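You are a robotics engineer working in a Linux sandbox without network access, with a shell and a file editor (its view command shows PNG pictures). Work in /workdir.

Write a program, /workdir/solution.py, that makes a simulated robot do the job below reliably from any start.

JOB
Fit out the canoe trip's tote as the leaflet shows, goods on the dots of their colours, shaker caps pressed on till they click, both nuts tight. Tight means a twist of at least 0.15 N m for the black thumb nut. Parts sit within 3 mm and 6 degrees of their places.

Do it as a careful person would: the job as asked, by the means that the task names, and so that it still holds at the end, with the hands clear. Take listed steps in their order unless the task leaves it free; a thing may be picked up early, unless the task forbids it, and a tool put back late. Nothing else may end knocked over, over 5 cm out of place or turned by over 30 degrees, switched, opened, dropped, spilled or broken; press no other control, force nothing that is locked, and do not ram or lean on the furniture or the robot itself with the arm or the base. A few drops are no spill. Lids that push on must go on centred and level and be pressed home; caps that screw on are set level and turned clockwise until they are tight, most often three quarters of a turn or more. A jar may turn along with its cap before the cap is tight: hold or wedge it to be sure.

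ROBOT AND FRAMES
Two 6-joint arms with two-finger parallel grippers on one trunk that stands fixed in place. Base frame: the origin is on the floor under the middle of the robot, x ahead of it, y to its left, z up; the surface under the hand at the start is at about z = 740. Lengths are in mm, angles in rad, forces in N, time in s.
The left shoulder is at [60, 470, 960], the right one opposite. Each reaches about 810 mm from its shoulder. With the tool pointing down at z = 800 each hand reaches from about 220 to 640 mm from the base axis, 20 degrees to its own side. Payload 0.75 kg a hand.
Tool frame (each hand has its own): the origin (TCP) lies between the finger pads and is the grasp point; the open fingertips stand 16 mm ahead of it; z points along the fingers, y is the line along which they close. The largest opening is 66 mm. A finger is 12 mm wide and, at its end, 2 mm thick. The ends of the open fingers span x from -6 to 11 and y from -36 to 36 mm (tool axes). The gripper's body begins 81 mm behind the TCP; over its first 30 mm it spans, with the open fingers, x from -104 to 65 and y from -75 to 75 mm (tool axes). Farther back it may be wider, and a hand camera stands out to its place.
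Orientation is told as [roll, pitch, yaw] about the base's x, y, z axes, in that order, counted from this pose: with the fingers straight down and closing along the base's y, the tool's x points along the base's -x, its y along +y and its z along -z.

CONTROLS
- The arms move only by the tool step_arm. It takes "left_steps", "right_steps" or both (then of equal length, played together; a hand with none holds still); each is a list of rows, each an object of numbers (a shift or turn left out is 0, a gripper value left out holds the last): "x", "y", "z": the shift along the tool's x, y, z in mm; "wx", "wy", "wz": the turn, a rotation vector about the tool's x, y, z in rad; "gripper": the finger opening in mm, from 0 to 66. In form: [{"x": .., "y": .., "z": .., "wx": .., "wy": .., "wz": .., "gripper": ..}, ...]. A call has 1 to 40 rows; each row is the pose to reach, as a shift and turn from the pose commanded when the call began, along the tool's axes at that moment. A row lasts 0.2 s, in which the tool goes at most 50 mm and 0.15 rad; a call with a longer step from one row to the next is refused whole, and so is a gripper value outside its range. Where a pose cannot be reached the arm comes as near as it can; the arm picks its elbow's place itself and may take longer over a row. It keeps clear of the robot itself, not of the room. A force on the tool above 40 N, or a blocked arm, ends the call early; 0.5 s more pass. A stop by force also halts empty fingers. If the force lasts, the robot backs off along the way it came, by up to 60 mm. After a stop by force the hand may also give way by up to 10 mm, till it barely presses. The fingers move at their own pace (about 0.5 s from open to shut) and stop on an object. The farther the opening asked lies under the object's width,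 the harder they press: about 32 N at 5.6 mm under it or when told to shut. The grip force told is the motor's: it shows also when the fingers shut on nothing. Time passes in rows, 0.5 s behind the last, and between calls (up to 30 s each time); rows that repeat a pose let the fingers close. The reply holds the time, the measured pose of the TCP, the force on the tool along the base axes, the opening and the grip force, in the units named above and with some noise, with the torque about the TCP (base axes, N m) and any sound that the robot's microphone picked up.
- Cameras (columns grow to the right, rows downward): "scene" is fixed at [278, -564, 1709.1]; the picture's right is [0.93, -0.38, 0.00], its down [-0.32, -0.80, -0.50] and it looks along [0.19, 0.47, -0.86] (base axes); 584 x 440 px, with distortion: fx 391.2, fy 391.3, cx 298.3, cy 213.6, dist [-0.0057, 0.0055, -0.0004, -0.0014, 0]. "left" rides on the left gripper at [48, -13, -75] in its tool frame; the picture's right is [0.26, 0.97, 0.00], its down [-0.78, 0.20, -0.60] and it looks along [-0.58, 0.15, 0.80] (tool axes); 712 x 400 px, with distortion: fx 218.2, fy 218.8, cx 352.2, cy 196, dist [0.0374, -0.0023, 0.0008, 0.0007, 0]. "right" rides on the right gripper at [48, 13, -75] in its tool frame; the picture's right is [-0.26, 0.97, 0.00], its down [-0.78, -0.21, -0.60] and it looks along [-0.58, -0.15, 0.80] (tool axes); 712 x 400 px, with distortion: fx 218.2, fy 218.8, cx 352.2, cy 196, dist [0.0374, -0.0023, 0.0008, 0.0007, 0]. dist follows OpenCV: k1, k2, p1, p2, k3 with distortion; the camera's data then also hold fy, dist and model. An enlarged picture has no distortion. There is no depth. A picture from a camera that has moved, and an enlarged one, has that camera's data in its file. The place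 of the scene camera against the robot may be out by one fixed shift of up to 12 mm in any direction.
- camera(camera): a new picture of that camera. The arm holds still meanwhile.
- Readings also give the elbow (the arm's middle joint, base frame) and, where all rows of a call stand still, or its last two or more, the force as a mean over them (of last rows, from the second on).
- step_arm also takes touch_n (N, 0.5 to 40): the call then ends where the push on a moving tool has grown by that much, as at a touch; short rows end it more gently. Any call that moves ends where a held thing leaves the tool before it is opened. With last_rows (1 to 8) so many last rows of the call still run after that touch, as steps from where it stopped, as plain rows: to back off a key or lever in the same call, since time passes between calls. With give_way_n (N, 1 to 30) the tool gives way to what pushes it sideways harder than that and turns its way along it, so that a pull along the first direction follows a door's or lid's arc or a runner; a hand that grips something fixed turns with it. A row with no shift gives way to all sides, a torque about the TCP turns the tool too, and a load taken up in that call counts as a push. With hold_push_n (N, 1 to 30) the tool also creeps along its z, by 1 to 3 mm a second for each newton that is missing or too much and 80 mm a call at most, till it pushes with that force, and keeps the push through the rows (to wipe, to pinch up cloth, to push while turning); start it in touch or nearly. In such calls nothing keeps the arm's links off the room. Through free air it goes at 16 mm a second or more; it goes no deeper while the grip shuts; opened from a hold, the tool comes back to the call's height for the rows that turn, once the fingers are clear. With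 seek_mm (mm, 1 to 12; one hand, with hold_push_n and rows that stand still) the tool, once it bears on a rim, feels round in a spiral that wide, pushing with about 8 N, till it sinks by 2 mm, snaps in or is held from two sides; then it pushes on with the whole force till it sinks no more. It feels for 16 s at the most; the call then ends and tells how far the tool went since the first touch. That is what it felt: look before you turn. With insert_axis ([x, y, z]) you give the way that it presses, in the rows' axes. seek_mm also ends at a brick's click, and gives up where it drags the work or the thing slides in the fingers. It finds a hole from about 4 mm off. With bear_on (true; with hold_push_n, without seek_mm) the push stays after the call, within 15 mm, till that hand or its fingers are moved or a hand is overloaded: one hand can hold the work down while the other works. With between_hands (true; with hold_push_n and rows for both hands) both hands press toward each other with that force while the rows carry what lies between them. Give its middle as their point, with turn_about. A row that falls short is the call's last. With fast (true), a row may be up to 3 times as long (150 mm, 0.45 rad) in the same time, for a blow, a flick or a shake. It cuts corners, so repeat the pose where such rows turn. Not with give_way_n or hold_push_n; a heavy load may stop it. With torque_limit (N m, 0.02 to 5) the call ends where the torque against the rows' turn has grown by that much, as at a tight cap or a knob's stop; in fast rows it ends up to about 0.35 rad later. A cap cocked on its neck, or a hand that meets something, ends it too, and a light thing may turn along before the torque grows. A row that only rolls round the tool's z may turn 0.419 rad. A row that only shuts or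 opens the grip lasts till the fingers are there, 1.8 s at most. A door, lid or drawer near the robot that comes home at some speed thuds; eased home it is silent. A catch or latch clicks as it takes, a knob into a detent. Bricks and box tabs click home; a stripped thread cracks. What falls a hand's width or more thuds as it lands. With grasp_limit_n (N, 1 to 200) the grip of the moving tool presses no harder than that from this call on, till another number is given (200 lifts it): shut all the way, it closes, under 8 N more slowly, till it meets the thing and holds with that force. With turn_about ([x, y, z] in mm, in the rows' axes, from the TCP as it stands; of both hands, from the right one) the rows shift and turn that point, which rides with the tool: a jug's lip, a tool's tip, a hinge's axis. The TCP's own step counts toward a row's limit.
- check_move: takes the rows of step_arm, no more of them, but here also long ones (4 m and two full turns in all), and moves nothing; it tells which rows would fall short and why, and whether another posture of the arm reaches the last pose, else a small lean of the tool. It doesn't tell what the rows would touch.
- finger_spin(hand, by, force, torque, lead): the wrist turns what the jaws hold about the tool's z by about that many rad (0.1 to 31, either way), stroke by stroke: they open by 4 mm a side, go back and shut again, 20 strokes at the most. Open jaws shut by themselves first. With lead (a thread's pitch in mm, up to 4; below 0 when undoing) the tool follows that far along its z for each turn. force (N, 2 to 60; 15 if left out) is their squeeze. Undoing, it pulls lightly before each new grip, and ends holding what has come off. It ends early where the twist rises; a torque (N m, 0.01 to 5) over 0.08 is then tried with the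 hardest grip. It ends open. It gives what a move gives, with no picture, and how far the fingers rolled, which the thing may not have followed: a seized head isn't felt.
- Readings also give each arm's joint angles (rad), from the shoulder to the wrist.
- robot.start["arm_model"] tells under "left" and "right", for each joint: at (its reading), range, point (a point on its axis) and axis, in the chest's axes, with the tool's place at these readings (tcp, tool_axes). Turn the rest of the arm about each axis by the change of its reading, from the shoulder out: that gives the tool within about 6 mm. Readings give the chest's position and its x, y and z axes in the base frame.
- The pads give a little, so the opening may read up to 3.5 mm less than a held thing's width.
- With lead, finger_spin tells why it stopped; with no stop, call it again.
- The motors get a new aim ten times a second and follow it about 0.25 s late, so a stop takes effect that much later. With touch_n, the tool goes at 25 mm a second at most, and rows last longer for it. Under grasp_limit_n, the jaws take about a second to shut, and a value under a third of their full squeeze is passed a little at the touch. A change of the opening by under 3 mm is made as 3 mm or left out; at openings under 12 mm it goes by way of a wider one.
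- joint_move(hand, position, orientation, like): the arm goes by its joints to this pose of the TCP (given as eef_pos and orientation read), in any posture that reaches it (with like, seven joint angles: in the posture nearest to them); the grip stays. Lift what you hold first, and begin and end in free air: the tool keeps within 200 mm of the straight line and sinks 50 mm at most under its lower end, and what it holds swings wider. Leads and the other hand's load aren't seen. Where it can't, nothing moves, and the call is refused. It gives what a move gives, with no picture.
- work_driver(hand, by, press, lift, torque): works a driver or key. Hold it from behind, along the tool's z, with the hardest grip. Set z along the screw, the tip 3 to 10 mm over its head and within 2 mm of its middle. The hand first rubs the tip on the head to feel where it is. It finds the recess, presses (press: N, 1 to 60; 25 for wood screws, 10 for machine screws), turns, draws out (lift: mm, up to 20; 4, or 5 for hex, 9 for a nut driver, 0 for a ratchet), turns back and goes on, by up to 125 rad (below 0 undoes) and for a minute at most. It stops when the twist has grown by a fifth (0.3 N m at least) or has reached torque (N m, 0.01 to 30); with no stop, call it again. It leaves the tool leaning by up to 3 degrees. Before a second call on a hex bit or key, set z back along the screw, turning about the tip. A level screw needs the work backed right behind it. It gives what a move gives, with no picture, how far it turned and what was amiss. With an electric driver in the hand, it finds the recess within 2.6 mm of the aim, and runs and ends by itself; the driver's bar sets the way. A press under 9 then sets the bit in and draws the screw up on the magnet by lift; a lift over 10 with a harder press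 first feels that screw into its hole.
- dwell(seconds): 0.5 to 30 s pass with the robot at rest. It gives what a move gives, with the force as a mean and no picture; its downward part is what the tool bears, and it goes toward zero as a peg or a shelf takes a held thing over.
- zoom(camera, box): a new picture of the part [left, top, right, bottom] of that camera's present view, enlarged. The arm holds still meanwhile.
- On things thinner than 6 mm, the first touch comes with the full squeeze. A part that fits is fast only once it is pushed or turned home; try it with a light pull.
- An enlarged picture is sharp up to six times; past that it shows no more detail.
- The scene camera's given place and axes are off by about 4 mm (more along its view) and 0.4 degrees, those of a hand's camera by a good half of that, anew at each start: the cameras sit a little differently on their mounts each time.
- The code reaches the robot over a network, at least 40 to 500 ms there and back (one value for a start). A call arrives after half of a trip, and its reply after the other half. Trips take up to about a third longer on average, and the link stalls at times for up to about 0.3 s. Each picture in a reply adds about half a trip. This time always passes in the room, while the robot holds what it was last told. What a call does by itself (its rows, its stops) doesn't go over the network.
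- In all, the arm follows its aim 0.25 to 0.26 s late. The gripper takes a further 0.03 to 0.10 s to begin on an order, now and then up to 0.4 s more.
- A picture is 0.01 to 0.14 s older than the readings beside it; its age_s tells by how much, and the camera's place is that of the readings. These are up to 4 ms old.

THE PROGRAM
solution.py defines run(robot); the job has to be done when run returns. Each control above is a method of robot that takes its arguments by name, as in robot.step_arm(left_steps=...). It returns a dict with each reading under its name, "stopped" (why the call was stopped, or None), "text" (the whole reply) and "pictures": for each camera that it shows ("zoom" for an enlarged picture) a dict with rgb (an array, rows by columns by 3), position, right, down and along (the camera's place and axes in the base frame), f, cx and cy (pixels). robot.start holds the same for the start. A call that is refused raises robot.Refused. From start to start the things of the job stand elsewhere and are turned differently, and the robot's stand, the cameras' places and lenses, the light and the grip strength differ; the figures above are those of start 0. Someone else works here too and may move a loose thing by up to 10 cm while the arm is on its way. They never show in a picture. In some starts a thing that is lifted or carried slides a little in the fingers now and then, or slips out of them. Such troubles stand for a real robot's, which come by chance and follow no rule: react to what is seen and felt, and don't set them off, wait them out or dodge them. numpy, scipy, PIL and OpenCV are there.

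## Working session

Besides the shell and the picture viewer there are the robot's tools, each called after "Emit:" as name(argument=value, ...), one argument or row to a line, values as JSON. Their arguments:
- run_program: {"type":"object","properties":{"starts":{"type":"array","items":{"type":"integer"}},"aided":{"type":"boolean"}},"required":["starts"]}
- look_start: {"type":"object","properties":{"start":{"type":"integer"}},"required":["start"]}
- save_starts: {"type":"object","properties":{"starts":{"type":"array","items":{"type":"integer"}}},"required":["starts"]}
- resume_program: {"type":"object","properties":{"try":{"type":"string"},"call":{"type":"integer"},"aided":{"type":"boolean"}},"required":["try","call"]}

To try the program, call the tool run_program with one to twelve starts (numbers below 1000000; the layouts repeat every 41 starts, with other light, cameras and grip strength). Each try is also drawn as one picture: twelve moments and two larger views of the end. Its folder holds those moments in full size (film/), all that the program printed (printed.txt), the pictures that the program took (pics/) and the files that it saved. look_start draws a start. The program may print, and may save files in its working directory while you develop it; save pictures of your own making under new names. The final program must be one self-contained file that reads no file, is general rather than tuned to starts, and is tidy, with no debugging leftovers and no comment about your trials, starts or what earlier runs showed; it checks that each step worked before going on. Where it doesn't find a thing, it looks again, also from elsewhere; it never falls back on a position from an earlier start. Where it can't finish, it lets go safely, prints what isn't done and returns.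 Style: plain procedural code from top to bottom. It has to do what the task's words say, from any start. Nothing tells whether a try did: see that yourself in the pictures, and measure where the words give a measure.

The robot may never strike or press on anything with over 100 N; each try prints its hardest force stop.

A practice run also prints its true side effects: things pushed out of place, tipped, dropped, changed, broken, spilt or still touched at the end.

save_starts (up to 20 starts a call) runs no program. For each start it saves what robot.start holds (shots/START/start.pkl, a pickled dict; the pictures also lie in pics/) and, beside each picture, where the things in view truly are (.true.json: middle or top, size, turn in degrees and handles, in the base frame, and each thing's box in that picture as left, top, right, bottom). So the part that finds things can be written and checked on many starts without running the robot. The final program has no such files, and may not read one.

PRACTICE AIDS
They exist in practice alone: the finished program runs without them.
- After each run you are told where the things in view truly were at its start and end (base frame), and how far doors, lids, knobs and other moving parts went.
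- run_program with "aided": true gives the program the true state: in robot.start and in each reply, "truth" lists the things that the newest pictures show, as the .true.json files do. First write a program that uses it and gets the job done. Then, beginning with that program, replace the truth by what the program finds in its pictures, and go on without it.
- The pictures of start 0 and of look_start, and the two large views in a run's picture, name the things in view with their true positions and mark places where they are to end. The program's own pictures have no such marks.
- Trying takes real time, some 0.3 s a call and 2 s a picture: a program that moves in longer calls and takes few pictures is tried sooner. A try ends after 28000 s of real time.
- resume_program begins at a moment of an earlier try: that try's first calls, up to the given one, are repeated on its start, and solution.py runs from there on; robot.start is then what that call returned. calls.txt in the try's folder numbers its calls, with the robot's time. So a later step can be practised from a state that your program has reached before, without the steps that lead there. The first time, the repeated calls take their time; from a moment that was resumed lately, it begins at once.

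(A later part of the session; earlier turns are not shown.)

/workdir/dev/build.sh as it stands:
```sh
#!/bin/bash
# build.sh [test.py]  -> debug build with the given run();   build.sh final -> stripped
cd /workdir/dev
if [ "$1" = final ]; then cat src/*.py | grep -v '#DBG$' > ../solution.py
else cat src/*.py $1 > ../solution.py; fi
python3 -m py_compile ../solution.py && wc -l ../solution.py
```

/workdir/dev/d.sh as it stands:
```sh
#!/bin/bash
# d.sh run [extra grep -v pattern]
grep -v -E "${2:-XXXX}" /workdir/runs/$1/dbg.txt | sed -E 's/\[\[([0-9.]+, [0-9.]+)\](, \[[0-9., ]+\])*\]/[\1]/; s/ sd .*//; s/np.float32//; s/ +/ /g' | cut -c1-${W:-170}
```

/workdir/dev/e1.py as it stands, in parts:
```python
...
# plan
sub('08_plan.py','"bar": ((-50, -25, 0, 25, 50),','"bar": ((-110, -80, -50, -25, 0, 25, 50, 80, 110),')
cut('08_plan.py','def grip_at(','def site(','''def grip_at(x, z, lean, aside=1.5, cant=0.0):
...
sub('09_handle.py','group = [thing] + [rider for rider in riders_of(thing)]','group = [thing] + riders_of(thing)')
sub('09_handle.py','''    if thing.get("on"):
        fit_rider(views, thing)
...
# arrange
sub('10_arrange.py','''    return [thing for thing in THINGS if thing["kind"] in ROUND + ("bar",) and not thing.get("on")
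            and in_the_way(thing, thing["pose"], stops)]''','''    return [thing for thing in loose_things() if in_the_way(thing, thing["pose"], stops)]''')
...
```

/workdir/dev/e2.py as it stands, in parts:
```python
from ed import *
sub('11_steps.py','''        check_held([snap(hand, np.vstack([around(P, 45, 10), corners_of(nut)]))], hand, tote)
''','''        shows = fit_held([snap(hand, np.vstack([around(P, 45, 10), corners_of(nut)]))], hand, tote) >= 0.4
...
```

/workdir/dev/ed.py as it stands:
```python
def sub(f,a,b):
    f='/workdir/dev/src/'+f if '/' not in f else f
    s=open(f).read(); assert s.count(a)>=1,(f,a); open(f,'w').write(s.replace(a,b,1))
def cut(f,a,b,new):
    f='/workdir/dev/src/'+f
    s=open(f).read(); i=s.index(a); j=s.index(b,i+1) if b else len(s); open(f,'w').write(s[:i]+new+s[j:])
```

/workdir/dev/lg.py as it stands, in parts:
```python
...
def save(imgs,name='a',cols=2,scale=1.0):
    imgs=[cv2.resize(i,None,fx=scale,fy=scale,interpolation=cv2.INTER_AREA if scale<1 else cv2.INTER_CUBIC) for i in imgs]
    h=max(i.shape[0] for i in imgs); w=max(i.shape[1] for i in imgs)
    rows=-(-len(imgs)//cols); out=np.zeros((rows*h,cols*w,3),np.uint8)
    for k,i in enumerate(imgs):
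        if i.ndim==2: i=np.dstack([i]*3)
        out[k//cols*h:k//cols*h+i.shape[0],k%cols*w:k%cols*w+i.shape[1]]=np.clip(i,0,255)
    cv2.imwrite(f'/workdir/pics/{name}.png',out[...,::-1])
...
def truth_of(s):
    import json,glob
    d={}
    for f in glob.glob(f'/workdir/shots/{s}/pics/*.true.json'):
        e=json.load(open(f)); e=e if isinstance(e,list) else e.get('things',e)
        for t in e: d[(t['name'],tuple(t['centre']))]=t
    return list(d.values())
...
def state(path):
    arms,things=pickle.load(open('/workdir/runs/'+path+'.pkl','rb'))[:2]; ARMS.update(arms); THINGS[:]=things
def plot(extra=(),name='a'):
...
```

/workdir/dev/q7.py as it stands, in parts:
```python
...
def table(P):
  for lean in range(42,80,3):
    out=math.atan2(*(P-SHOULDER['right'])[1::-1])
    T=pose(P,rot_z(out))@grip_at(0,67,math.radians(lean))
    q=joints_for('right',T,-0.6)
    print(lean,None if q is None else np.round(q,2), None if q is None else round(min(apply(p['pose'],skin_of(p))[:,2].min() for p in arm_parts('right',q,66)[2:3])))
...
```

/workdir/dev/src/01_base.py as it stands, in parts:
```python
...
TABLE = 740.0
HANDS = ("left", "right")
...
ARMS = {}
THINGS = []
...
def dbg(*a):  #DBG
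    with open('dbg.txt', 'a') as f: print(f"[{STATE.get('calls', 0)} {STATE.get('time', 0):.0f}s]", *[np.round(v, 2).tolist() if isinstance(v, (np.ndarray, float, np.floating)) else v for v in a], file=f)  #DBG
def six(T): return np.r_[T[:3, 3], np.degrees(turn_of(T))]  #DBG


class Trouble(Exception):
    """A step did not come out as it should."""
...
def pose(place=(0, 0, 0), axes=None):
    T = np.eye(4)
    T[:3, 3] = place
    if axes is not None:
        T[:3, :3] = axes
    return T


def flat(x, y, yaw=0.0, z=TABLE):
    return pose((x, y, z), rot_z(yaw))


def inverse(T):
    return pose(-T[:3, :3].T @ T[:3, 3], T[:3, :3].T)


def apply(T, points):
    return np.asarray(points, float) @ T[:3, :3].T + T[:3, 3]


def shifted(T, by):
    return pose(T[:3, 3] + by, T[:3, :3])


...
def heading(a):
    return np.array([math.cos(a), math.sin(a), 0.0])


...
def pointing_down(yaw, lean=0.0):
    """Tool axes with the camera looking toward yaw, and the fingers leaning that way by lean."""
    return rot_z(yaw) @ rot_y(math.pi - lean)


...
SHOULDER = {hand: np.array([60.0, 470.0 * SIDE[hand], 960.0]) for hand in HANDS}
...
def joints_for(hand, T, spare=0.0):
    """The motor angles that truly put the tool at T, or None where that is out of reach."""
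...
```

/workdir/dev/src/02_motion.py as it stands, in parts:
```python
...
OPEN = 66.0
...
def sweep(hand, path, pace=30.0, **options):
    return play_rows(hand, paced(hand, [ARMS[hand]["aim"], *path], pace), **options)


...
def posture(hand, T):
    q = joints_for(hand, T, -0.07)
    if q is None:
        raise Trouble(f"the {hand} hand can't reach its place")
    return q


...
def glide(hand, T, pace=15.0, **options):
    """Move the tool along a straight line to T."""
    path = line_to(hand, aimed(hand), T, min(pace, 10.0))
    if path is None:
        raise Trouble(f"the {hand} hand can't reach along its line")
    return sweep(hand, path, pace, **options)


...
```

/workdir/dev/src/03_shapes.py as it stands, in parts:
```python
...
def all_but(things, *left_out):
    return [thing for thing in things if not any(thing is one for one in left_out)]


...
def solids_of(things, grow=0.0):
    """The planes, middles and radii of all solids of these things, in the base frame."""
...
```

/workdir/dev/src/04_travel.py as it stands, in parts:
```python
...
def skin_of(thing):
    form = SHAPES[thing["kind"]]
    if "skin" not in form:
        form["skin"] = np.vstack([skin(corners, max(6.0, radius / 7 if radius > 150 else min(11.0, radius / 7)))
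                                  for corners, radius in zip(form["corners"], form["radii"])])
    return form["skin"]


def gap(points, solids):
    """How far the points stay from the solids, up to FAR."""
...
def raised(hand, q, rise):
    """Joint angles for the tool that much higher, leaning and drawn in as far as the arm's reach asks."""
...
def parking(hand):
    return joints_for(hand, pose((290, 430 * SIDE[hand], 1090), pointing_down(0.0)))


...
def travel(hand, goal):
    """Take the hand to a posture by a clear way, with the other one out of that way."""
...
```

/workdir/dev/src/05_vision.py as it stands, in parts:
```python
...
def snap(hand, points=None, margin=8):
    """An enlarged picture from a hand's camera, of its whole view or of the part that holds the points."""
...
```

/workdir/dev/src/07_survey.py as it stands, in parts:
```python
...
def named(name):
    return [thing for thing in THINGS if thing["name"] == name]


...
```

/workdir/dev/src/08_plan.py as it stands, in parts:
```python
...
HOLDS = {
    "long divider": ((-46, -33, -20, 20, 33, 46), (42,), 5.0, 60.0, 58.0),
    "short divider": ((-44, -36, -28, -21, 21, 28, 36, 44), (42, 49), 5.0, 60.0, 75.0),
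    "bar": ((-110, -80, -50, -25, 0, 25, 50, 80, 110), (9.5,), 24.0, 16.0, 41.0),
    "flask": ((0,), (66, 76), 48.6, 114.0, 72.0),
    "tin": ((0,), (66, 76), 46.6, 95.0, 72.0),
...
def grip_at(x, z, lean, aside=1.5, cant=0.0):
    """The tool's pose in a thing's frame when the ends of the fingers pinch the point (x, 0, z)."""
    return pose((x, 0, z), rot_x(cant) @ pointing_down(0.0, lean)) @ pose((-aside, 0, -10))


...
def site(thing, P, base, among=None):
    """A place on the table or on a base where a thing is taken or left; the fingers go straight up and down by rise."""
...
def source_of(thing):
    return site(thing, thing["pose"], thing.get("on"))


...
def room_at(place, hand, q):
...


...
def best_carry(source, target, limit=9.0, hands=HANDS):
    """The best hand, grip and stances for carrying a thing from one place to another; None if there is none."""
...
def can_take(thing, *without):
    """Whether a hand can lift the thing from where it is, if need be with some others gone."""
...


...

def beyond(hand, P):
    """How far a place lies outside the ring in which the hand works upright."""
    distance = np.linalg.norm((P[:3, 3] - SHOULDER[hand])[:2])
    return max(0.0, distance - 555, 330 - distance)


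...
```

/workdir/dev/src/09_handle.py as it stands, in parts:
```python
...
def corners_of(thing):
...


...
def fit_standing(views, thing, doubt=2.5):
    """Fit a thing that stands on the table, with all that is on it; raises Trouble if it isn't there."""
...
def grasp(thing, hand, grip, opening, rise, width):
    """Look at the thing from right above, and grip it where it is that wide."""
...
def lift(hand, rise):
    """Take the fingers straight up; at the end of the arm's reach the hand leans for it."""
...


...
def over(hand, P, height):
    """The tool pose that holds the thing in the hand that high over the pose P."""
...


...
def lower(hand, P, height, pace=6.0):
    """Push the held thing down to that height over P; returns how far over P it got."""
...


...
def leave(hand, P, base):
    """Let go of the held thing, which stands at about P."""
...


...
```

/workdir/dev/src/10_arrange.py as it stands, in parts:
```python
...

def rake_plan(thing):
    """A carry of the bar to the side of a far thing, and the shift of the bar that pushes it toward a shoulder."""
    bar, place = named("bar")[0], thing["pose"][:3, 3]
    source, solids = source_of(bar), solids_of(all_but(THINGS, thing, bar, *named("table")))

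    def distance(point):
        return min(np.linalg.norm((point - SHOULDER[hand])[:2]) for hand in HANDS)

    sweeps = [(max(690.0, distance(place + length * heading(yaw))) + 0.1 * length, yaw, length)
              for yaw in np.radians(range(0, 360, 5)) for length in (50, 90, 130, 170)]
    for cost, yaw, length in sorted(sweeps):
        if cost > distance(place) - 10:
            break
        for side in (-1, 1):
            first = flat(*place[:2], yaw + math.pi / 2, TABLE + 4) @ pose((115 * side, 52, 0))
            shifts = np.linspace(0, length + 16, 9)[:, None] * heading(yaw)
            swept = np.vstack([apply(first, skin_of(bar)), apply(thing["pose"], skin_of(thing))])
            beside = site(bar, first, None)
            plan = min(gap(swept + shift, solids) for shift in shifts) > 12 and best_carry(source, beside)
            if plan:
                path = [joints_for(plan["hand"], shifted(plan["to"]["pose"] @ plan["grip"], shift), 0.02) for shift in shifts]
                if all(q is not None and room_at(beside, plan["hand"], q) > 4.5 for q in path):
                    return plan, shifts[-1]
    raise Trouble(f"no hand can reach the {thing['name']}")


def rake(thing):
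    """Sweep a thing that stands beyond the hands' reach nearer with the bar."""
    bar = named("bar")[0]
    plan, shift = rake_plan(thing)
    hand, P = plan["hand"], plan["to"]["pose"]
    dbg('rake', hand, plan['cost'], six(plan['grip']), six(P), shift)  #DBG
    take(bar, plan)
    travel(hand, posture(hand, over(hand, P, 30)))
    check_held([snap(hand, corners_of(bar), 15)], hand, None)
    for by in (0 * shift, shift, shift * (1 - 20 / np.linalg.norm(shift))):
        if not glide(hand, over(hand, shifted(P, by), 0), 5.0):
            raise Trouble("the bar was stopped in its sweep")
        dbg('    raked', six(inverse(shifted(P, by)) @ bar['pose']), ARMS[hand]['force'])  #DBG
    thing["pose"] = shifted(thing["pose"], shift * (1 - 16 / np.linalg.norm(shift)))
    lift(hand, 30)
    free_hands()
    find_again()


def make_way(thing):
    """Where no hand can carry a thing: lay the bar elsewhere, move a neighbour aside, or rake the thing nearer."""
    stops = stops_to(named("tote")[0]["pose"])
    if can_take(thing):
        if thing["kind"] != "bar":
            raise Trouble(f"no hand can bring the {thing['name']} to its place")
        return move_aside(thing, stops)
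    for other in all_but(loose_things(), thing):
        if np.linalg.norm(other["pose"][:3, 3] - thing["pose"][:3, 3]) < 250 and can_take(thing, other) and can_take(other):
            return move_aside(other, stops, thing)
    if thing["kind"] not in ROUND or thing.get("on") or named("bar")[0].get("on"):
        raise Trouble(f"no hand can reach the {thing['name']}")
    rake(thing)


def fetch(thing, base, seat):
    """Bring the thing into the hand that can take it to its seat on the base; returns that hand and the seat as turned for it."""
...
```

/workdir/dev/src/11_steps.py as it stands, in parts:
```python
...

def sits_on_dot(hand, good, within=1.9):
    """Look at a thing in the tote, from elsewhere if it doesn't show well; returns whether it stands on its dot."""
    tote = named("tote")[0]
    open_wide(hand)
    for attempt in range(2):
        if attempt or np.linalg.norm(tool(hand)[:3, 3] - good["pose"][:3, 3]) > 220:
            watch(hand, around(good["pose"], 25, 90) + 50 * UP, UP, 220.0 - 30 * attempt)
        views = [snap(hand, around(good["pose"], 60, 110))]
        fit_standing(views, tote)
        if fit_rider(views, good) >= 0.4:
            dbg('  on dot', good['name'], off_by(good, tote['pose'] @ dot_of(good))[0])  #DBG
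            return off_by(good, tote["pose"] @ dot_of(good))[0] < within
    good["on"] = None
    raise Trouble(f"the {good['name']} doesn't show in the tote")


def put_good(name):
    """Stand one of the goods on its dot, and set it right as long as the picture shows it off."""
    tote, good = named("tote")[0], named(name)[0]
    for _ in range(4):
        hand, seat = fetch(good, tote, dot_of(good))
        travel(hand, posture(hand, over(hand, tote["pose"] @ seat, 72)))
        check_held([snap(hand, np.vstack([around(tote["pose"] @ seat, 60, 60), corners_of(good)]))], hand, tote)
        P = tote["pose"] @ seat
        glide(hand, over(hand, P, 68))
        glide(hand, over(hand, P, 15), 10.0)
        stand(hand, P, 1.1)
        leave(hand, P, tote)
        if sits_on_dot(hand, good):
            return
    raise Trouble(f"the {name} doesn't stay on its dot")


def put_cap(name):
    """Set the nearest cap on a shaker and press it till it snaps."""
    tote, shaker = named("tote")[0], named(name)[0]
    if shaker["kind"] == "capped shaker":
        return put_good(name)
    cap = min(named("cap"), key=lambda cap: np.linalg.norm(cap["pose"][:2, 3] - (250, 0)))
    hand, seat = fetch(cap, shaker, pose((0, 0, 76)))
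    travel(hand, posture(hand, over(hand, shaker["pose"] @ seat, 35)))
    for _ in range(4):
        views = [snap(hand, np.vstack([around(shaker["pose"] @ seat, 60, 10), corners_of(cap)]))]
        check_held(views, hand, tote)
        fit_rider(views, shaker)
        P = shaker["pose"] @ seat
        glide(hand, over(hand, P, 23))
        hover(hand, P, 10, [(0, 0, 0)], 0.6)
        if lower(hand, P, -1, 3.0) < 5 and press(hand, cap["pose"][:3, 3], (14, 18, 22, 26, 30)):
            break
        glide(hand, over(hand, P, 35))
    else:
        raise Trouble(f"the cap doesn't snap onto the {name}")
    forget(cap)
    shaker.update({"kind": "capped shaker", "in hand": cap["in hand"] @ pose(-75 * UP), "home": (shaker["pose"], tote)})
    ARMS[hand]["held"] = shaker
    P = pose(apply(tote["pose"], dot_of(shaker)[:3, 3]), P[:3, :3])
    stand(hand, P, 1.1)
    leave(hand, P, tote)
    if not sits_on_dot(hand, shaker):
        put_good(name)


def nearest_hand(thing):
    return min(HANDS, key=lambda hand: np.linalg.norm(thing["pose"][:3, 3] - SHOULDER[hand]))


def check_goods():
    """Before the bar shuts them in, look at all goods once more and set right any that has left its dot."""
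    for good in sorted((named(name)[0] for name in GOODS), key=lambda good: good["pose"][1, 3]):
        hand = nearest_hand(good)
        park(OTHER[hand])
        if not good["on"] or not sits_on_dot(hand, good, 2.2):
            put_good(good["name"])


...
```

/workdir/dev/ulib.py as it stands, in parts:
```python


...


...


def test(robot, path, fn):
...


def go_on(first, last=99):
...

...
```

```bash
cd /workdir/dev; cat > t7.py <<'E'
from lg import *
import glob,collections
ims=[]
for s in (2,14):
    f=sorted(glob.glob(f'/workdir/runs/039_start{s}/trouble*.pkl'))[-1]
    state(f[14:-4])
    for h in HANDS: ARMS[h]['q']=parking(h)
    thing=named('salt shaker')[0]
    bar, place = named("bar")[0], thing["pose"][:3, 3]
    source, solids = source_of(bar), solids_of(all_but(THINGS, thing, bar, *named("table")))
    def distance(point): return min(np.linalg.norm((point - SHOULDER[hand])[:2]) for hand in HANDS)
    sweeps = [(max(690.0, distance(place + length * heading(yaw))) + 0.1 * length, yaw, length) for yaw in np.radians(range(0, 360, 5)) for length in (50, 90, 130, 170)]
    C=collections.Counter(); ok=[]
    for cost, yaw, length in sorted(sweeps):
        if cost > distance(place) - 10: break
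        for side in (-1, 1):
            first = flat(*place[:2], yaw + math.pi / 2, TABLE + 4) @ pose((115 * side, 52, 0))
            shifts = np.linspace(0, length + 16, 9)[:, None] * heading(yaw)
            swept = np.vstack([apply(first, skin_of(bar)), apply(thing["pose"], skin_of(thing))])
            beside = site(bar, first, None); bare=site(bar,first,None,named('table'))
            a=min(gap(swept + shift, solids) for shift in shifts) > 12
            b=best_carry(bare,bare,20) is not None
            c=b and best_carry(beside,beside,20) is not None
            d=c and best_carry(source,beside,20) is not None
            C[a,b,c,d]+=1
            if b: ok.append((round(cost),round(np.degrees(yaw)),length,side,a,c,d))
    print(C); print(ok[:12])
    plot(name=f'p{s}'); ims.append(cv2.imread(f'/workdir/pics/p{s}.png')[...,::-1])
save(ims,'a',1,0.9)
E
python3 t7.py
```

```text
Counter({(False, False, False, False): 196, (False, True, True, True): 24, (False, True, True, False): 12, (False, True, False, False): 4, (True, False, False, False): 4})
[(707, 235, 170, -1, False, True, False), (711, 240, 170, -1, False, True, False), (722, 245, 170, -1, False, False, False), (730, 235, 130, -1, False, True, False), (737, 240, 130, -1, False, True, False), (745, 245, 130, -1, False, False, False), (758, 235, 90, -1, False, True, False), (763, 240, 90, -1, False, True, False), (768, 245, 90, -1, False, False, False), (771, 145, 170, 1, False, True, True), (773, 265, 170, -1, False, True, False), (781, 145, 130, 1, False, True, True)]
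Counter({(False, False, False, False): 189, (False, True, True, False): 41, (True, False, False, False): 4})
[(705, 145, 130, 1, False, True, False), (706, 245, 130, -1, False, True, False), (707, 140, 170, 1, False, True, False), (707, 145, 170, 1, False, True, False), (707, 245, 170, -1, False, True, False), (707, 250, 170, -1, False, True, False), (714, 140, 130, 1, False, True, False), (715, 135, 170, 1, False, True, False), (716, 250, 130, -1, False, True, False), (717, 255, 170, -1, False, True, False), (723, 145, 90, 1, False, True, False), (724, 245, 90, -1, False, True, False)]
```

View /workdir/pics/a.png

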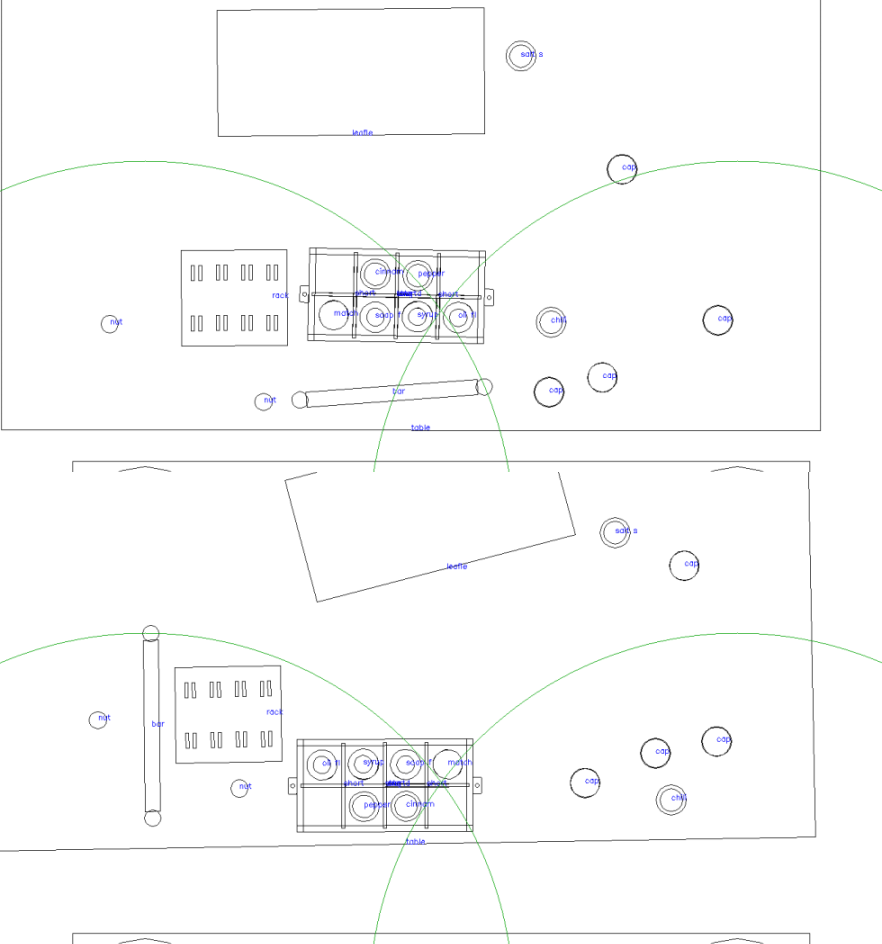

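```bash
cd /workdir/dev; cat > t8.py <<'E'
from lg import *
P=[];F=[];CP=[]
for s in range(20):
    tr=truth_of(s)
    ds=sorted([t for t in tr if 'divider' in t['name']],key=lambda t:t['centre'][1])
    a,b=np.array(ds[0]['centre'][:2]),np.array(ds[-1]['centre'][:2])
    yaw=np.arctan2(*(b-a)[::-1])-np.pi/2
    T=flat(*a,yaw); F.append((*a,np.degrees(yaw)))
    P.append([apply(inverse(T),t['centre'])[:2] for t in tr if any(k in t['name'] for k in('shaker','flask','tin')) and 'cap' not in t['name']])
    CP+=[apply(inverse(T),t['centre'])[:2] for t in tr if 'cap' in t['name']]
F=np.array(F); print(F.round(0).T)
A=np.vstack(P); print(A.min(0),A.max(0),np.percentile(A[:,0],[50,75,90,95,98])); CP=np.array(CP); print(CP.min(0),CP.max(0))
d=[]
for f in F:
    T=flat(f[0],f[1],np.radians(f[2]))
    for p in P:
        W=apply(T,np.c_[p,np.zeros(len(p))])
        d.append(np.minimum(np.hypot(W[:,0]-60,W[:,1]+470),np.hypot(W[:,0]-60,W[:,1]-470)).max())
d=np.array(d); print([(k,(d>k).mean()) for k in (720,740,750,760,770,780,800)])
E
python3 t8.py
```

```text
[[470. 470. 420. 520. 420. 420. 520. 420. 470. 470. 420. 420. 470. 420.
  520. 420. 420. 420. 420. 420.]
 [220. 220. 270. 220. 270. 270. 270. 270. 220. 170. 270. 220. 270. 270.
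  270. 270. 270. 270. 220. 270.]
 [  0.   0.   0.   0.   0.   0.   0.   0.   0.   0.   0.   0.   0.   0.
    0.   0.   0.   0.   0.   0.]]
[-177. -754.] [ 320. -139.] [ 96.   145.   215.1  257.05 274.64]
[-160. -748.] [ 184. -404.]
[(720, np.float64(0.2175)), (740, np.float64(0.1275)), (750, np.float64(0.0925)), (760, np.float64(0.065)), (770, np.float64(0.03)), (780, np.float64(0.0225)), (800, np.float64(0.01))]
```

```bash
cd /workdir/dev; cat > e3.py <<'E'
from ed import *
cut('10_arrange.py','def rake_plan(thing):','def make_way(','''def tip_grip(thing, hand):
    """The grip with the very fingertips that comes least short of a far thing's middle, and by how much."""
    place = source_of(thing)
    for short in range(10):
        for lean in np.radians(range(50, 70)):
            grip = pose((-short, 0, HOLDS[thing["kind"]][1][-1]), pointing_down(0.0, lean)) @ pose((-3, 0, -16))
            q = joints_for(hand, thing["pose"] @ grip)
            if q is not None and room_at(place, hand, q) > 4.5:
                return grip, short
    raise Trouble(f"no hand can reach the {thing['name']}")


def draw_nearer(thing):
    """Pinch a thing at the end of the arm's reach, and draw it in just over the table."""
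    hand, place = nearest_hand(thing), source_of(thing)
    out = math.atan2(*(thing["pose"][:3, 3] - SHOULDER[hand])[1::-1])
    thing["pose"] = flat(*thing["pose"][:2, 3], out)
    stands = [joints_for(hand, thing["pose"] @ grip_at(-back, HOLDS[thing["kind"]][3] + 25, 1.05)) for back in range(0, 60, 5)]
    if all(q is None for q in stands):
        raise Trouble(f"no hand can reach the {thing['name']}")
    travel(hand, next(q for q in stands if q is not None))
    fit_standing([snap(hand, corners_of(thing), 15)], thing, 4.0)
    grip, short = tip_grip(thing, hand)
    dbg('tip grip', short, six(grip), thing['pose'][:3, 3])  #DBG
    grasp(thing, hand, grip, OPEN, place["rise"], math.sqrt(HOLDS[thing["kind"]][2] ** 2 - 4 * short ** 2))
    P = thing["pose"]
    thing["home"] = (P, None)
    for _ in range(9):
        if gap(apply(P, skin_of(thing)) - 5 * heading(out), place["finger solids"]) > 6:
            P = shifted(P, -5 * heading(out))
    lift(hand, 6)
    glide(hand, over(hand, P, 6), 6.0)
    lower(hand, P, -2, 3.0)
    leave(hand, P, None)


''')
sub('10_arrange.py','or rake the thing nearer','or draw the thing nearer')
sub('10_arrange.py','''thing.get("on") or named("bar")[0].get("on"):''','''thing.get("on"):''')
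sub('10_arrange.py','    rake(thing)','    draw_nearer(thing)')
cut('11_steps.py','def nearest_hand(','def check_goods','')
sub('08_plan.py','def beyond(hand, P):','''def nearest_hand(thing):
    return min(HANDS, key=lambda hand: np.linalg.norm(thing["pose"][:3, 3] - SHOULDER[hand]))


def beyond(hand, P):''')
sub('08_plan.py','"bar": ((-110, -80, -50, -25, 0, 25, 50, 80, 110),','"bar": ((-80, -50, -25, 0, 25, 50, 80),')
E
python3 e3.py; ./build.sh ulib.py; W=120 ./d.sh 039_start14 | grep -E "KEEP|TROUBLE" | sed -n 11,16p;  cat > t1.py <<'E'
from lg import *
state('039_start14/k11')
for h in HANDS: ARMS[h]['q']=parking(h)
g=named('salt shaker')[0]; print(g['pose'][:3,3], np.degrees(ARMS['right']['trim'][:6]))
out=math.atan2(*(g["pose"][:3, 3] - SHOULDER['right'])[1::-1])
for d in range(750,790,3):
    g['pose']=flat(*(SHOULDER['right']+d*heading(out))[:2],out)
    try: gr,sh=tip_grip(g,'right'); print(d,can_take(g),sh,joints_for('right',g['pose']@gr).round(2))
    except Trouble: print(d,'no')
E
python3 t1.py
```

```text
2364 ../solution.py
[415 824s] KEEP k10
[451 893s] KEEP k11
[451 893s] TROUBLE no hand can bring the salt shaker to its place ['carry_out', 'put_good', 'fetch']
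[451 893s] KEEP trouble450
[495 955s] TROUBLE no hand can bring the salt shaker to its place ['carry_out', 'put_good', 'fetch']
[495 955s] KEEP trouble494
[ 803.65612716 -275.68713625  739.98156698] [ 0.51909031 -0.15413932 -0.74092173  2.10676669 -1.47505699 -1.02482268]
750 True 0 [ 0.25  1.14  0.7  -0.06  0.46  0.03]
753 True 0 [ 0.25  1.17  0.66 -0.06  0.48  0.03]
756 True 0 [ 0.25  1.19  0.61 -0.06  0.5   0.03]
759 True 0 [ 0.25  1.2   0.6  -0.06  0.48  0.03]
762 True 0 [ 0.25  1.2   0.63 -0.06  0.43  0.04]
765 False 0 [ 0.25  1.2   0.65 -0.06  0.37  0.04]
768 False 0 [ 0.25  1.2   0.66 -0.06  0.32  0.04]
771 False 0 [ 0.25  1.2   0.7  -0.07  0.23  0.05]
774 False 2 [ 0.25  1.2   0.71 -0.08  0.2   0.06]
777 False 5 [ 0.25  1.2   0.71 -0.08  0.2   0.06]
780 False 8 [ 0.25  1.2   0.71 -0.08  0.2   0.06]
783 no
786 no
789 no
```

```bash
cd /workdir/dev; cat > u41.py <<'E'

def run(robot): test(robot,'/workdir/runs/039_start14/k11.pkl', lambda: go_on(11))
E
./build.sh "ulib.py u41.py"; cat u32.py
```

```text
2366 ../solution.py
def main():
    for side, hand in ((1, 'left'), (-1, 'right')):
        tote, seat = named("tote")[0], stud_seat(side)
        nut = next(nut for nut in named("nut") if nut.get("side") == side)
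        arm = ARMS[hand]
        out = math.atan2(*(nut["pose"][:3, 3] - SHOULDER[hand])[1::-1])
        travel(hand, posture(hand, pose(apply(tote["pose"] @ seat, 50 * UP), pointing_down(out))))
        def grip(h, x):
            roll(hand, stroke(hand) - STROKE - 2.75, 0.4)
            nut_height(hand, nut, seat)
            settle(hand, pose(apply(tote["pose"] @ seat, h * UP), pointing_down(yaw_of(tool(hand)) + math.pi)) @ pose((-x, 0, 0)), [(0, 0, 10)], 0.5)
            close_on(hand, 27.3)
            dbg('GRIP', h, x, apply(inverse(tool(hand)), apply(tote['pose'] @ seat, 0 * UP)), arm['width'])
        def series(by, n):
            r = []
            for i in range(n):
                roll(hand, by, 0.03); r.append((twist(hand), arm['width']))
            dbg('  tw', np.array(r)[:, 0]); dbg('  w ', np.array(r)[:, 1], apply(inverse(tool(hand)), apply(tote['pose'] @ seat, 0 * UP)))
        for h, x in ((22, 0), (22, 2.5), (19.5, 0), (19.5, 2.5)):
            grip(h, x); series(0.05, 12); let_go(hand, OPEN, 25)

def run(robot):
    test(robot, '/workdir/runs/035_start3/end.pkl', main)
```

Emit:
resume_program(
  try="039_start14",
  call=451,
)

```text
start 14: the program ran to its end; ended at 2316 s after 692 calls; force stops 0; side effects: none; picture: runs/041_start14/film.png
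truly, at the start (base frame, mm): plywood tote middle [506.0, 55.0, 828.0], turned -90.0 degrees; long divider middle [520.0, 270.0, 778.0], turned 0.0 degrees; short divider middle [520.0, 310.0, 778.0], turned 0.0 degrees; short divider middle [520.0, 350.0, 778.0], turned 0.0 degrees; short divider middle [520.0, 390.0, 778.0], turned 0.0 degrees; salt shaker middle [799.0, -288.0, 782.0], turned 66.0 degrees; pepper shaker middle [599.0, -338.0, 782.0], turned 174.0 degrees; cinnamon shaker middle [507.0, -155.0, 782.0], turned -173.0 degrees; chili shaker middle [373.0, -371.0, 782.0], turned 103.0 degrees; oil flask middle [554.0, -433.0, 797.0], turned -92.0 degrees; syrup flask middle [520.0, -269.0, 797.0], turned -10.0 degrees; soap flask middle [600.0, -236.0, 797.0], turned -52.0 degrees; match tin middle [632.0, -104.0, 787.0], turned 36.0 degrees; carrying bar middle [363.0, 37.0, 748.0], turned -88.0 degrees; shaker cap middle [402.0, -234.0, 747.0], turned 111.0 degrees; shaker cap middle [465.0, -444.0, 747.0], turned 61.0 degrees
truly, at the end (base frame, mm): plywood tote middle [405.0, 83.0, 828.0], turned -91.0 degrees; long divider middle [405.0, 83.0, 779.0], turned -91.0 degrees; short divider middle [404.0, 17.0, 779.0], turned -1.0 degrees; short divider middle [404.0, 83.0, 779.0], turned -1.0 degrees; short divider middle [406.0, 149.0, 779.0], turned -1.0 degrees; salt shaker middle [372.0, 182.0, 791.0], turned -129.0 degrees; pepper shaker middle [372.0, 117.0, 791.0], turned -155.0 degrees; cinnamon shaker middle [372.0, 50.0, 791.0], turned -148.0 degrees; chili shaker middle [370.0, -15.0, 791.0], turned 93.0 degrees; oil flask middle [439.0, 183.0, 806.0], turned 48.0 degrees; syrup flask middle [439.0, 118.0, 806.0], turned 31.0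 degrees; soap flask middle [438.0, 50.0, 806.0], turned -22.0 degrees; match tin middle [437.0, -17.0, 796.0], turned 26.0 degrees; carrying bar middle [405.0, 84.0, 898.0], turned -91.0 degrees; shaker cap middle [372.0, 117.0, 831.0], turned 112.0 degrees; shaker cap middle [372.0, 182.0, 831.0], turned 161.0 degrees
Mishap: the right hand can't reach along its line.
Mishap: the right hand can't reach along its line.
Mishap: the left hand was stopped on its way.
```

```bash
cd /workdir/dev; W=170 ./d.sh 041_start14 | head -32;  W=200 ./d.sh 041_start14 | grep -E "TROUBLE|!!|KEEP|on dot" | grep -v snap | tail -32
```

```text
[0 893s] KEEP k11
[3 902s] fit salt shaker 0.62 301 moved [-0.68, 0.91, 0.21, 0.03, 0.08, -0.0]
[3 902s] tip grip 0 [-11.78, 0.0, 78.23, 0.0, 123.0, 0.0] [802.77, -274.98, 740.21]
[5 903s] fit salt shaker 0.5 327 moved [-0.11, 0.46, 0.2, 0.01, 0.05, 0.0]
[8 910s] settle right 2 0.6 [0.62]
[9 912s] gripped salt shaker 46.4 [0.78, 0.75, 0.05, 0.04, 0.04, -0.13]
[10 913s] TROUBLE the right hand can't reach along its line ['carry_out', 'put_good', 'fetch', 'make_way', 'draw_nearer', 'glide']
[10 913s] KEEP trouble9
[11 913s] held salt shaker [0.68, 321.0] 0.0 slid [-0.29, -0.02, 0.88, -0.2, 0.99, 0.32] base [-0.29, -0.02, 0.88, -0.2, 0.99, 0.32]
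[13 915s] held salt shaker [0.65, 327.0] 0.0 slid [0.14, 0.1, -0.2, 0.05, -0.0, -0.1] base [0.14, 0.1, -0.2, 0.05, -0.0, -0.1]
[16 922s] settle right 3 0.9 [1.2]
[17 924s] lower -3 [1.8, 0.82, 0.09, -0.08, -0.39, 0.02] [-9.3, -1.7, 1.7]
[63 989s] search bar 0.0 [0.7099999785423279]
[63 989s] search shaker 0.0 [0.72]
[63 989s] search shaker 9.0 []
[63 989s] search cap 0.0 [0.8, 0.78, 0.78, 0.74, 0.42]
[63 989s] search nut 0.0 [0.699999988079071, 0.6899999976158142]
[63 989s] search shaker 0.0 [0.5]
[65 1000s] fit salt shaker 0.57 307 moved [-2.3, 2.82, 0.35, 0.02, 0.08, 0.0]
[65 1000s] tip grip 0 [-12.17, 0.0, 77.81, 0.0, 121.0, 0.0] [805.08, -272.93, 740.35]
[67 1002s] fit salt shaker 0.48 321 moved [-0.15, 0.26, -0.09, -0.01, 0.04, 0.0]
[69 1005s] settle right 1 0.43 [-0.54]
[70 1008s] gripped salt shaker 46.4 [2.36, -1.35, 0.95, -0.02, 0.33, -0.11]
[71 1009s] TROUBLE the right hand can't reach along its line ['carry_out', 'put_good', 'fetch', 'make_way', 'draw_nearer', 'glide']
[71 1009s] KEEP trouble70
[72 1009s] held salt shaker [0.7, 257.0] 0.0 slid [-0.04, 0.18, 0.15, -0.13, 0.28, 0.19] base [-0.04, 0.18, 0.15, -0.13, 0.28, 0.19]
[74 1016s] held salt shaker [0.82, 326.0] 0.0 slid [0.55, 0.29, -1.92, 0.16, -2.41, -0.27] base [0.55, 0.29, -1.92, 0.16, -2.41, -0.27]
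[77 1023s] settle right 3 0.38 [0.46]
[78 1025s] lower -3 [2.7, -2.17, 1.63, -0.22, -0.6, -0.1] [-7.5, 0.1, 4.1]
[124 1091s] search bar 0.0 [0.7200000286102295]
[124 1091s] search shaker 0.0 [0.71, 0.63]
[124 1091s] search cap 0.0 [0.81, 0.78, 0.78, 0.59, 0.43]
[149 1158s] TROUBLE the left hand was stopped on its way ['carry_out', 'put_good', 'travel', 'follow']
[149 1158s] KEEP trouble148
[215 1276s] on dot salt shaker 0.63
[215 1276s] KEEP k12
[235 1318s] on dot chili shaker 1.26
[235 1318s] KEEP k13
[265 1382s] on dot pepper shaker 0.63
[265 1382s] KEEP k14
[293 1441s] on dot cinnamon shaker 0.86
[293 1441s] KEEP k15
[331 1522s] on dot salt shaker 0.85
[331 1522s] KEEP k16
[360 1584s] on dot chili shaker 0.42
[360 1584s] KEEP k17
[361 1584s] on dot match tin 1.49
[362 1584s] on dot chili shaker 0.57
[365 1594s] on dot cinnamon shaker 1.07
[366 1594s] on dot soap flask 0.47
[367 1594s] on dot pepper shaker 0.85
[368 1594s] on dot syrup flask 1.87
[370 1601s] on dot salt shaker 0.76
[371 1601s] on dot oil flask 1.99
[371 1601s] KEEP k18
[404 1693s] KEEP k19
[452 1818s] KEEP k20
[475 1868s] KEEP k21
[559 2053s] !! right ['stopped in row 12 (right hand): the torque grew by the amount asked; the commanded pose is now the measured one']
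[575 2079s] !! right ['stopped in row 2 (right hand): the torque grew by the amount asked; the commanded pose is now the measured one']
[585 2093s] KEEP k22
[667 2274s] !! left ['stopped in row 11 (left hand): the torque grew by the amount asked; the commanded pose is now the measured one']
[686 2304s] !! left ['stopped in row 2 (left hand): the torque grew by the amount asked; the commanded pose is now the measured one']
[690 2308s] KEEP end
```

```bash
cd /workdir/dev; W=200 ./d.sh 041_start14 | awk -F'[][ ]' '$2>=124 && $2<=215' | cut -c1-180 | head -50
```

```text
[124 1091s] search bar 0.0 [0.7200000286102295]
[124 1091s] search shaker 0.0 [0.71, 0.63]
[124 1091s] search cap 0.0 [0.81, 0.78, 0.78, 0.59, 0.43]
[124 1091s] search nut 0.0 [0.6899999976158142, 0.6700000166893005]
[124 1091s] plan salt shaker right 0.79 30.0 True [357.5, -118.93, 740.0]
[126 1102s] fit salt shaker 0.68 399 moved [0.11, 0.13, 0.69, 0.09, 0.0, 0.0]
[132 1115s] settle right 5 0.13 [-1.06]
[133 1117s] gripped salt shaker 46.5 [1.34, 0.21, 2.64, 0.46, -0.07, 0.18]
[136 1126s] held salt shaker [0.66, 347.0] 0.0 slid [-0.22, 0.36, 0.65, -0.14, -0.41, 0.09] base [-0.22, 0.36, 0.65, -0.14, -0.41, 0.09]
[137 1129s] settle right 1 0.91 [-0.6]
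[138 1131s] lower -3 [2.46, -0.39, -0.05, -0.08, -0.55, -0.3] [-0.6, 0.0, 4.1]
[140 1134s] plan salt shaker left 1.39 30.0 False [368.93, 187.85, 749.31]
[144 1148s] fit salt shaker 0.7 289 moved [-0.21, 0.8, 0.55, 0.11, 0.02, -0.0]
[146 1151s] settle left 1 0.99 [-0.24]
[147 1154s] gripped salt shaker 46.7 [0.49, -0.58, -0.01, -0.23, 0.03, -0.53]
[149 1158s] !! left ['stopped in row 6 (left hand): the held thing left the tool; the commanded pose is now the measured one']
[149 1158s] TROUBLE the left hand was stopped on its way ['carry_out', 'put_good', 'travel', 'follow']
[149 1158s] KEEP trouble148
[196 1227s] search bar 0.0 [0.7300000190734863]
[196 1227s] search shaker 0.0 [0.79, 0.71]
[196 1227s] search cap 0.0 [0.8, 0.79, 0.77, 0.73, 0.44]
[196 1227s] search nut 0.0 [0.7099999785423279, 0.6700000166893005]
[196 1227s] plan salt shaker left 1.3 30.0 False [369.09, 187.79, 749.64]
[199 1243s] fit salt shaker 0.72 282 moved [0.44, 1.37, 0.57, 0.1, 0.03, -0.0]
[202 1249s] settle left 2 0.81 [0.1]
[203 1251s] gripped salt shaker 46.5 [1.41, 0.13, 0.17, 0.01, 0.04, -0.39]
[206 1261s] held salt shaker [0.81, 254.0] 0.76 slid [0.48, 0.23, 0.16, 0.07, -0.74, 0.05] base [0.65, -0.83, 0.56, -0.13, -0.04, 0.03]
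[210 1269s] settle left 2 0.57 [0.17]
[211 1271s] lower -2.5 [-0.02, 0.09, 0.72, 0.09, 0.27, -0.27] [-0.6, 0.8, 6.2]
[215 1276s] fit tote 0.8 1129 moved [0.04, 0.39, 0.83, 0.11, -0.15, 0.0]
[215 1276s] rider salt shaker 0.84 [-0.11, 0.65, 0.35]
[215 1276s] on dot salt shaker 0.63
[215 1276s] KEEP k12
[215 1276s] plan chili shaker right 0.42 6.0 False [370.54, -11.05, 750.01]
```

```bash
cd /workdir/dev; cat > e4.py <<'E'
from ed import *
cut('10_arrange.py','''    for _ in range(9):
        if gap(''','''    lift(hand, 6)''','''    for _ in range(9):
        nearer = shifted(P, -5 * heading(out))
        if (gap(apply(nearer, skin_of(thing)), place["finger solids"]) > 6
                and all(joints_for(hand, over(hand, nearer, height), -0.06) is not None for height in (-2, 6))):
            P = nearer
''')
sub('10_arrange.py','''    lift(hand, 6)
    glide(hand, over(hand, P, 6), 6.0)
''','''    sweep(hand, [raised(hand, ARMS[hand]["q"], 6.0), posture(hand, over(hand, P, 6))], 5.0)
''')
sub('10_arrange.py','''    sweep(hand, [raised(hand, ARMS[hand]["q"], 6.0), posture(hand, over(hand, P, 6))], 5.0)
''','''    lift(hand, 6)
    sweep(hand, [posture(hand, over(hand, P, 6))], 5.0)
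''')
sub('11_steps.py','def sits_on_dot(hand, good, within=1.9):','def sits_on_dot(hand, good, within):')
sub('11_steps.py','''    for _ in range(4):
        hand, seat = fetch(good''','''    for within in (1.5, 1.6, 1.9, 2.1):
        hand, seat = fetch(good''')
sub('11_steps.py','if sits_on_dot(hand, good):','if sits_on_dot(hand, good, within):')
sub('11_steps.py','if not sits_on_dot(hand, shaker):','if not sits_on_dot(hand, shaker, 1.6):')
sub('11_steps.py','sits_on_dot(hand, good, 2.2)','sits_on_dot(hand, good, 2.1)')
E
python3 e4.py; cat > u41.py <<'E'

def run(robot): test(robot,'/workdir/runs/039_start14/k11.pkl', lambda: go_on(11,11))
E
./build.sh "ulib.py u41.py"; sed -n '/^def draw_nearer/,/^def make_way/p' src/10_arrange.py | tail -18
```

```text
2368 ../solution.py
    fit_standing([snap(hand, corners_of(thing), 15)], thing, 4.0)
    grip, short = tip_grip(thing, hand)
    dbg('tip grip', short, six(grip), thing['pose'][:3, 3])  #DBG
    grasp(thing, hand, grip, OPEN, place["rise"], math.sqrt(HOLDS[thing["kind"]][2] ** 2 - 4 * short ** 2))
    P = thing["pose"]
    thing["home"] = (P, None)
    for _ in range(9):
        nearer = shifted(P, -5 * heading(out))
        if (gap(apply(nearer, skin_of(thing)), place["finger solids"]) > 6
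                and all(joints_for(hand, over(hand, nearer, height), -0.06) is not None for height in (-2, 6))):
            P = nearer
    lift(hand, 6)
    sweep(hand, [posture(hand, over(hand, P, 6))], 5.0)
    lower(hand, P, -2, 3.0)
    leave(hand, P, None)


def make_way(thing):
```

Emit:
resume_program(
  try="039_start14",
  call=451,
)

```text
start 14: the program ran to its end; ended at 1014 s after 57 calls; force stops 0; side effects: none; picture: runs/042_start14/film.png
truly, at the start (base frame, mm): plywood tote middle [506.0, 55.0, 828.0], turned -90.0 degrees; long divider middle [520.0, 270.0, 778.0], turned 0.0 degrees; short divider middle [520.0, 310.0, 778.0], turned 0.0 degrees; short divider middle [520.0, 350.0, 778.0], turned 0.0 degrees; short divider middle [520.0, 390.0, 778.0], turned 0.0 degrees; salt shaker middle [799.0, -288.0, 782.0], turned 66.0 degrees; pepper shaker middle [599.0, -338.0, 782.0], turned 174.0 degrees; cinnamon shaker middle [507.0, -155.0, 782.0], turned -173.0 degrees; chili shaker middle [373.0, -371.0, 782.0], turned 103.0 degrees; oil flask middle [554.0, -433.0, 797.0], turned -92.0 degrees; syrup flask middle [520.0, -269.0, 797.0], turned -10.0 degrees; soap flask middle [600.0, -236.0, 797.0], turned -52.0 degrees; match tin middle [632.0, -104.0, 787.0], turned 36.0 degrees; carrying bar middle [363.0, 37.0, 748.0], turned -88.0 degrees; shaker cap middle [402.0, -234.0, 747.0], turned 111.0 degrees; shaker cap middle [465.0, -444.0, 747.0], turned 61.0 degrees
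truly, at the end (base frame, mm): plywood tote middle [404.0, 83.0, 828.0], turned -91.0 degrees; long divider middle [404.0, 82.0, 779.0], turned -91.0 degrees; short divider middle [403.0, 17.0, 779.0], turned -1.0 degrees; short divider middle [404.0, 83.0, 779.0], turned -1.0 degrees; short divider middle [405.0, 149.0, 779.0], turned -1.0 degrees; salt shaker middle [372.0, 182.0, 791.0], turned 100.0 degrees; pepper shaker middle [372.0, 117.0, 791.0], turned -156.0 degrees; cinnamon shaker middle [371.0, 50.0, 791.0], turned -148.0 degrees; chili shaker middle [373.0, -371.0, 782.0], turned 103.0 degrees; oil flask middle [439.0, 182.0, 806.0], turned 48.0 degrees; syrup flask middle [439.0, 117.0, 806.0], turned 30.0 degrees; soap flask middle [438.0, 50.0, 806.0], turned -22.0 degrees; match tin middle [436.0, -18.0, 796.0], turned 26.0 degrees; carrying bar middle [504.0, 451.0, 748.0], turned 0.0 degrees; shaker cap middle [402.0, -234.0, 747.0], turned 111.0 degrees; shaker cap middle [465.0, -444.0, 747.0], turned 61.0 degrees
```

```bash
cd /workdir/dev; W=150 ./d.sh 042_start14 | head -16; ./build.sh ulib.py
```

```text
[0 893s] KEEP k11
[3 902s] fit salt shaker 0.59 300 moved [-0.59, 0.95, 0.0, 0.0, 0.02, 0.0]
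[3 902s] tip grip 0 [-11.78, 0.0, 78.23, 0.0, 123.0, 0.0] [802.85, -274.92, 740.0]
[5 903s] fit salt shaker 0.51 326 moved [0.01, 0.45, 0.06, 0.08, 0.14, 0.0]
[10 914s] settle right 4 1.22 [0.49]
[11 916s] gripped salt shaker 46.5 [-0.85, -0.85, 0.6, 0.16, -0.35, -0.11]
[14 920s] lower -2 [-0.93, -0.53, 1.97, -0.01, 0.02, -0.26] [-6.2, -3.3, 1.1]
[16 924s] plan salt shaker right 2.23 48.0 True [579.94, 34.84, 740.0]
[18 928s] fit salt shaker 0.52 349 moved [1.3, 1.06, 0.58, 0.07, 0.18, 0.0]
[21 935s] settle right 2 0.92 [0.9]
[22 937s] gripped salt shaker 46.7 [0.44, -0.69, 0.98, -0.29, -0.21, 0.06]
[25 946s] held salt shaker [0.66, 316.0] 0.0 slid [-0.01, 0.25, 0.07, -0.19, -0.2, 0.22] base [-0.01, 0.25, 0.07, -0.19, -0.2, 0.22]
[27 951s] settle right 2 1.35 [-0.09]
[28 952s] lower -3 [1.52, -1.68, 0.5, -0.2, -0.47, -0.14] [-6.2, -5.1, 3.0]
[30 956s] plan salt shaker left 1.36 30.0 False [369.18, 187.75, 749.94]
[33 966s] fit salt shaker 0.57 397 moved [1.44, 0.41, 0.25, 0.04, 0.01, 0.0]
2366 ../solution.py
```

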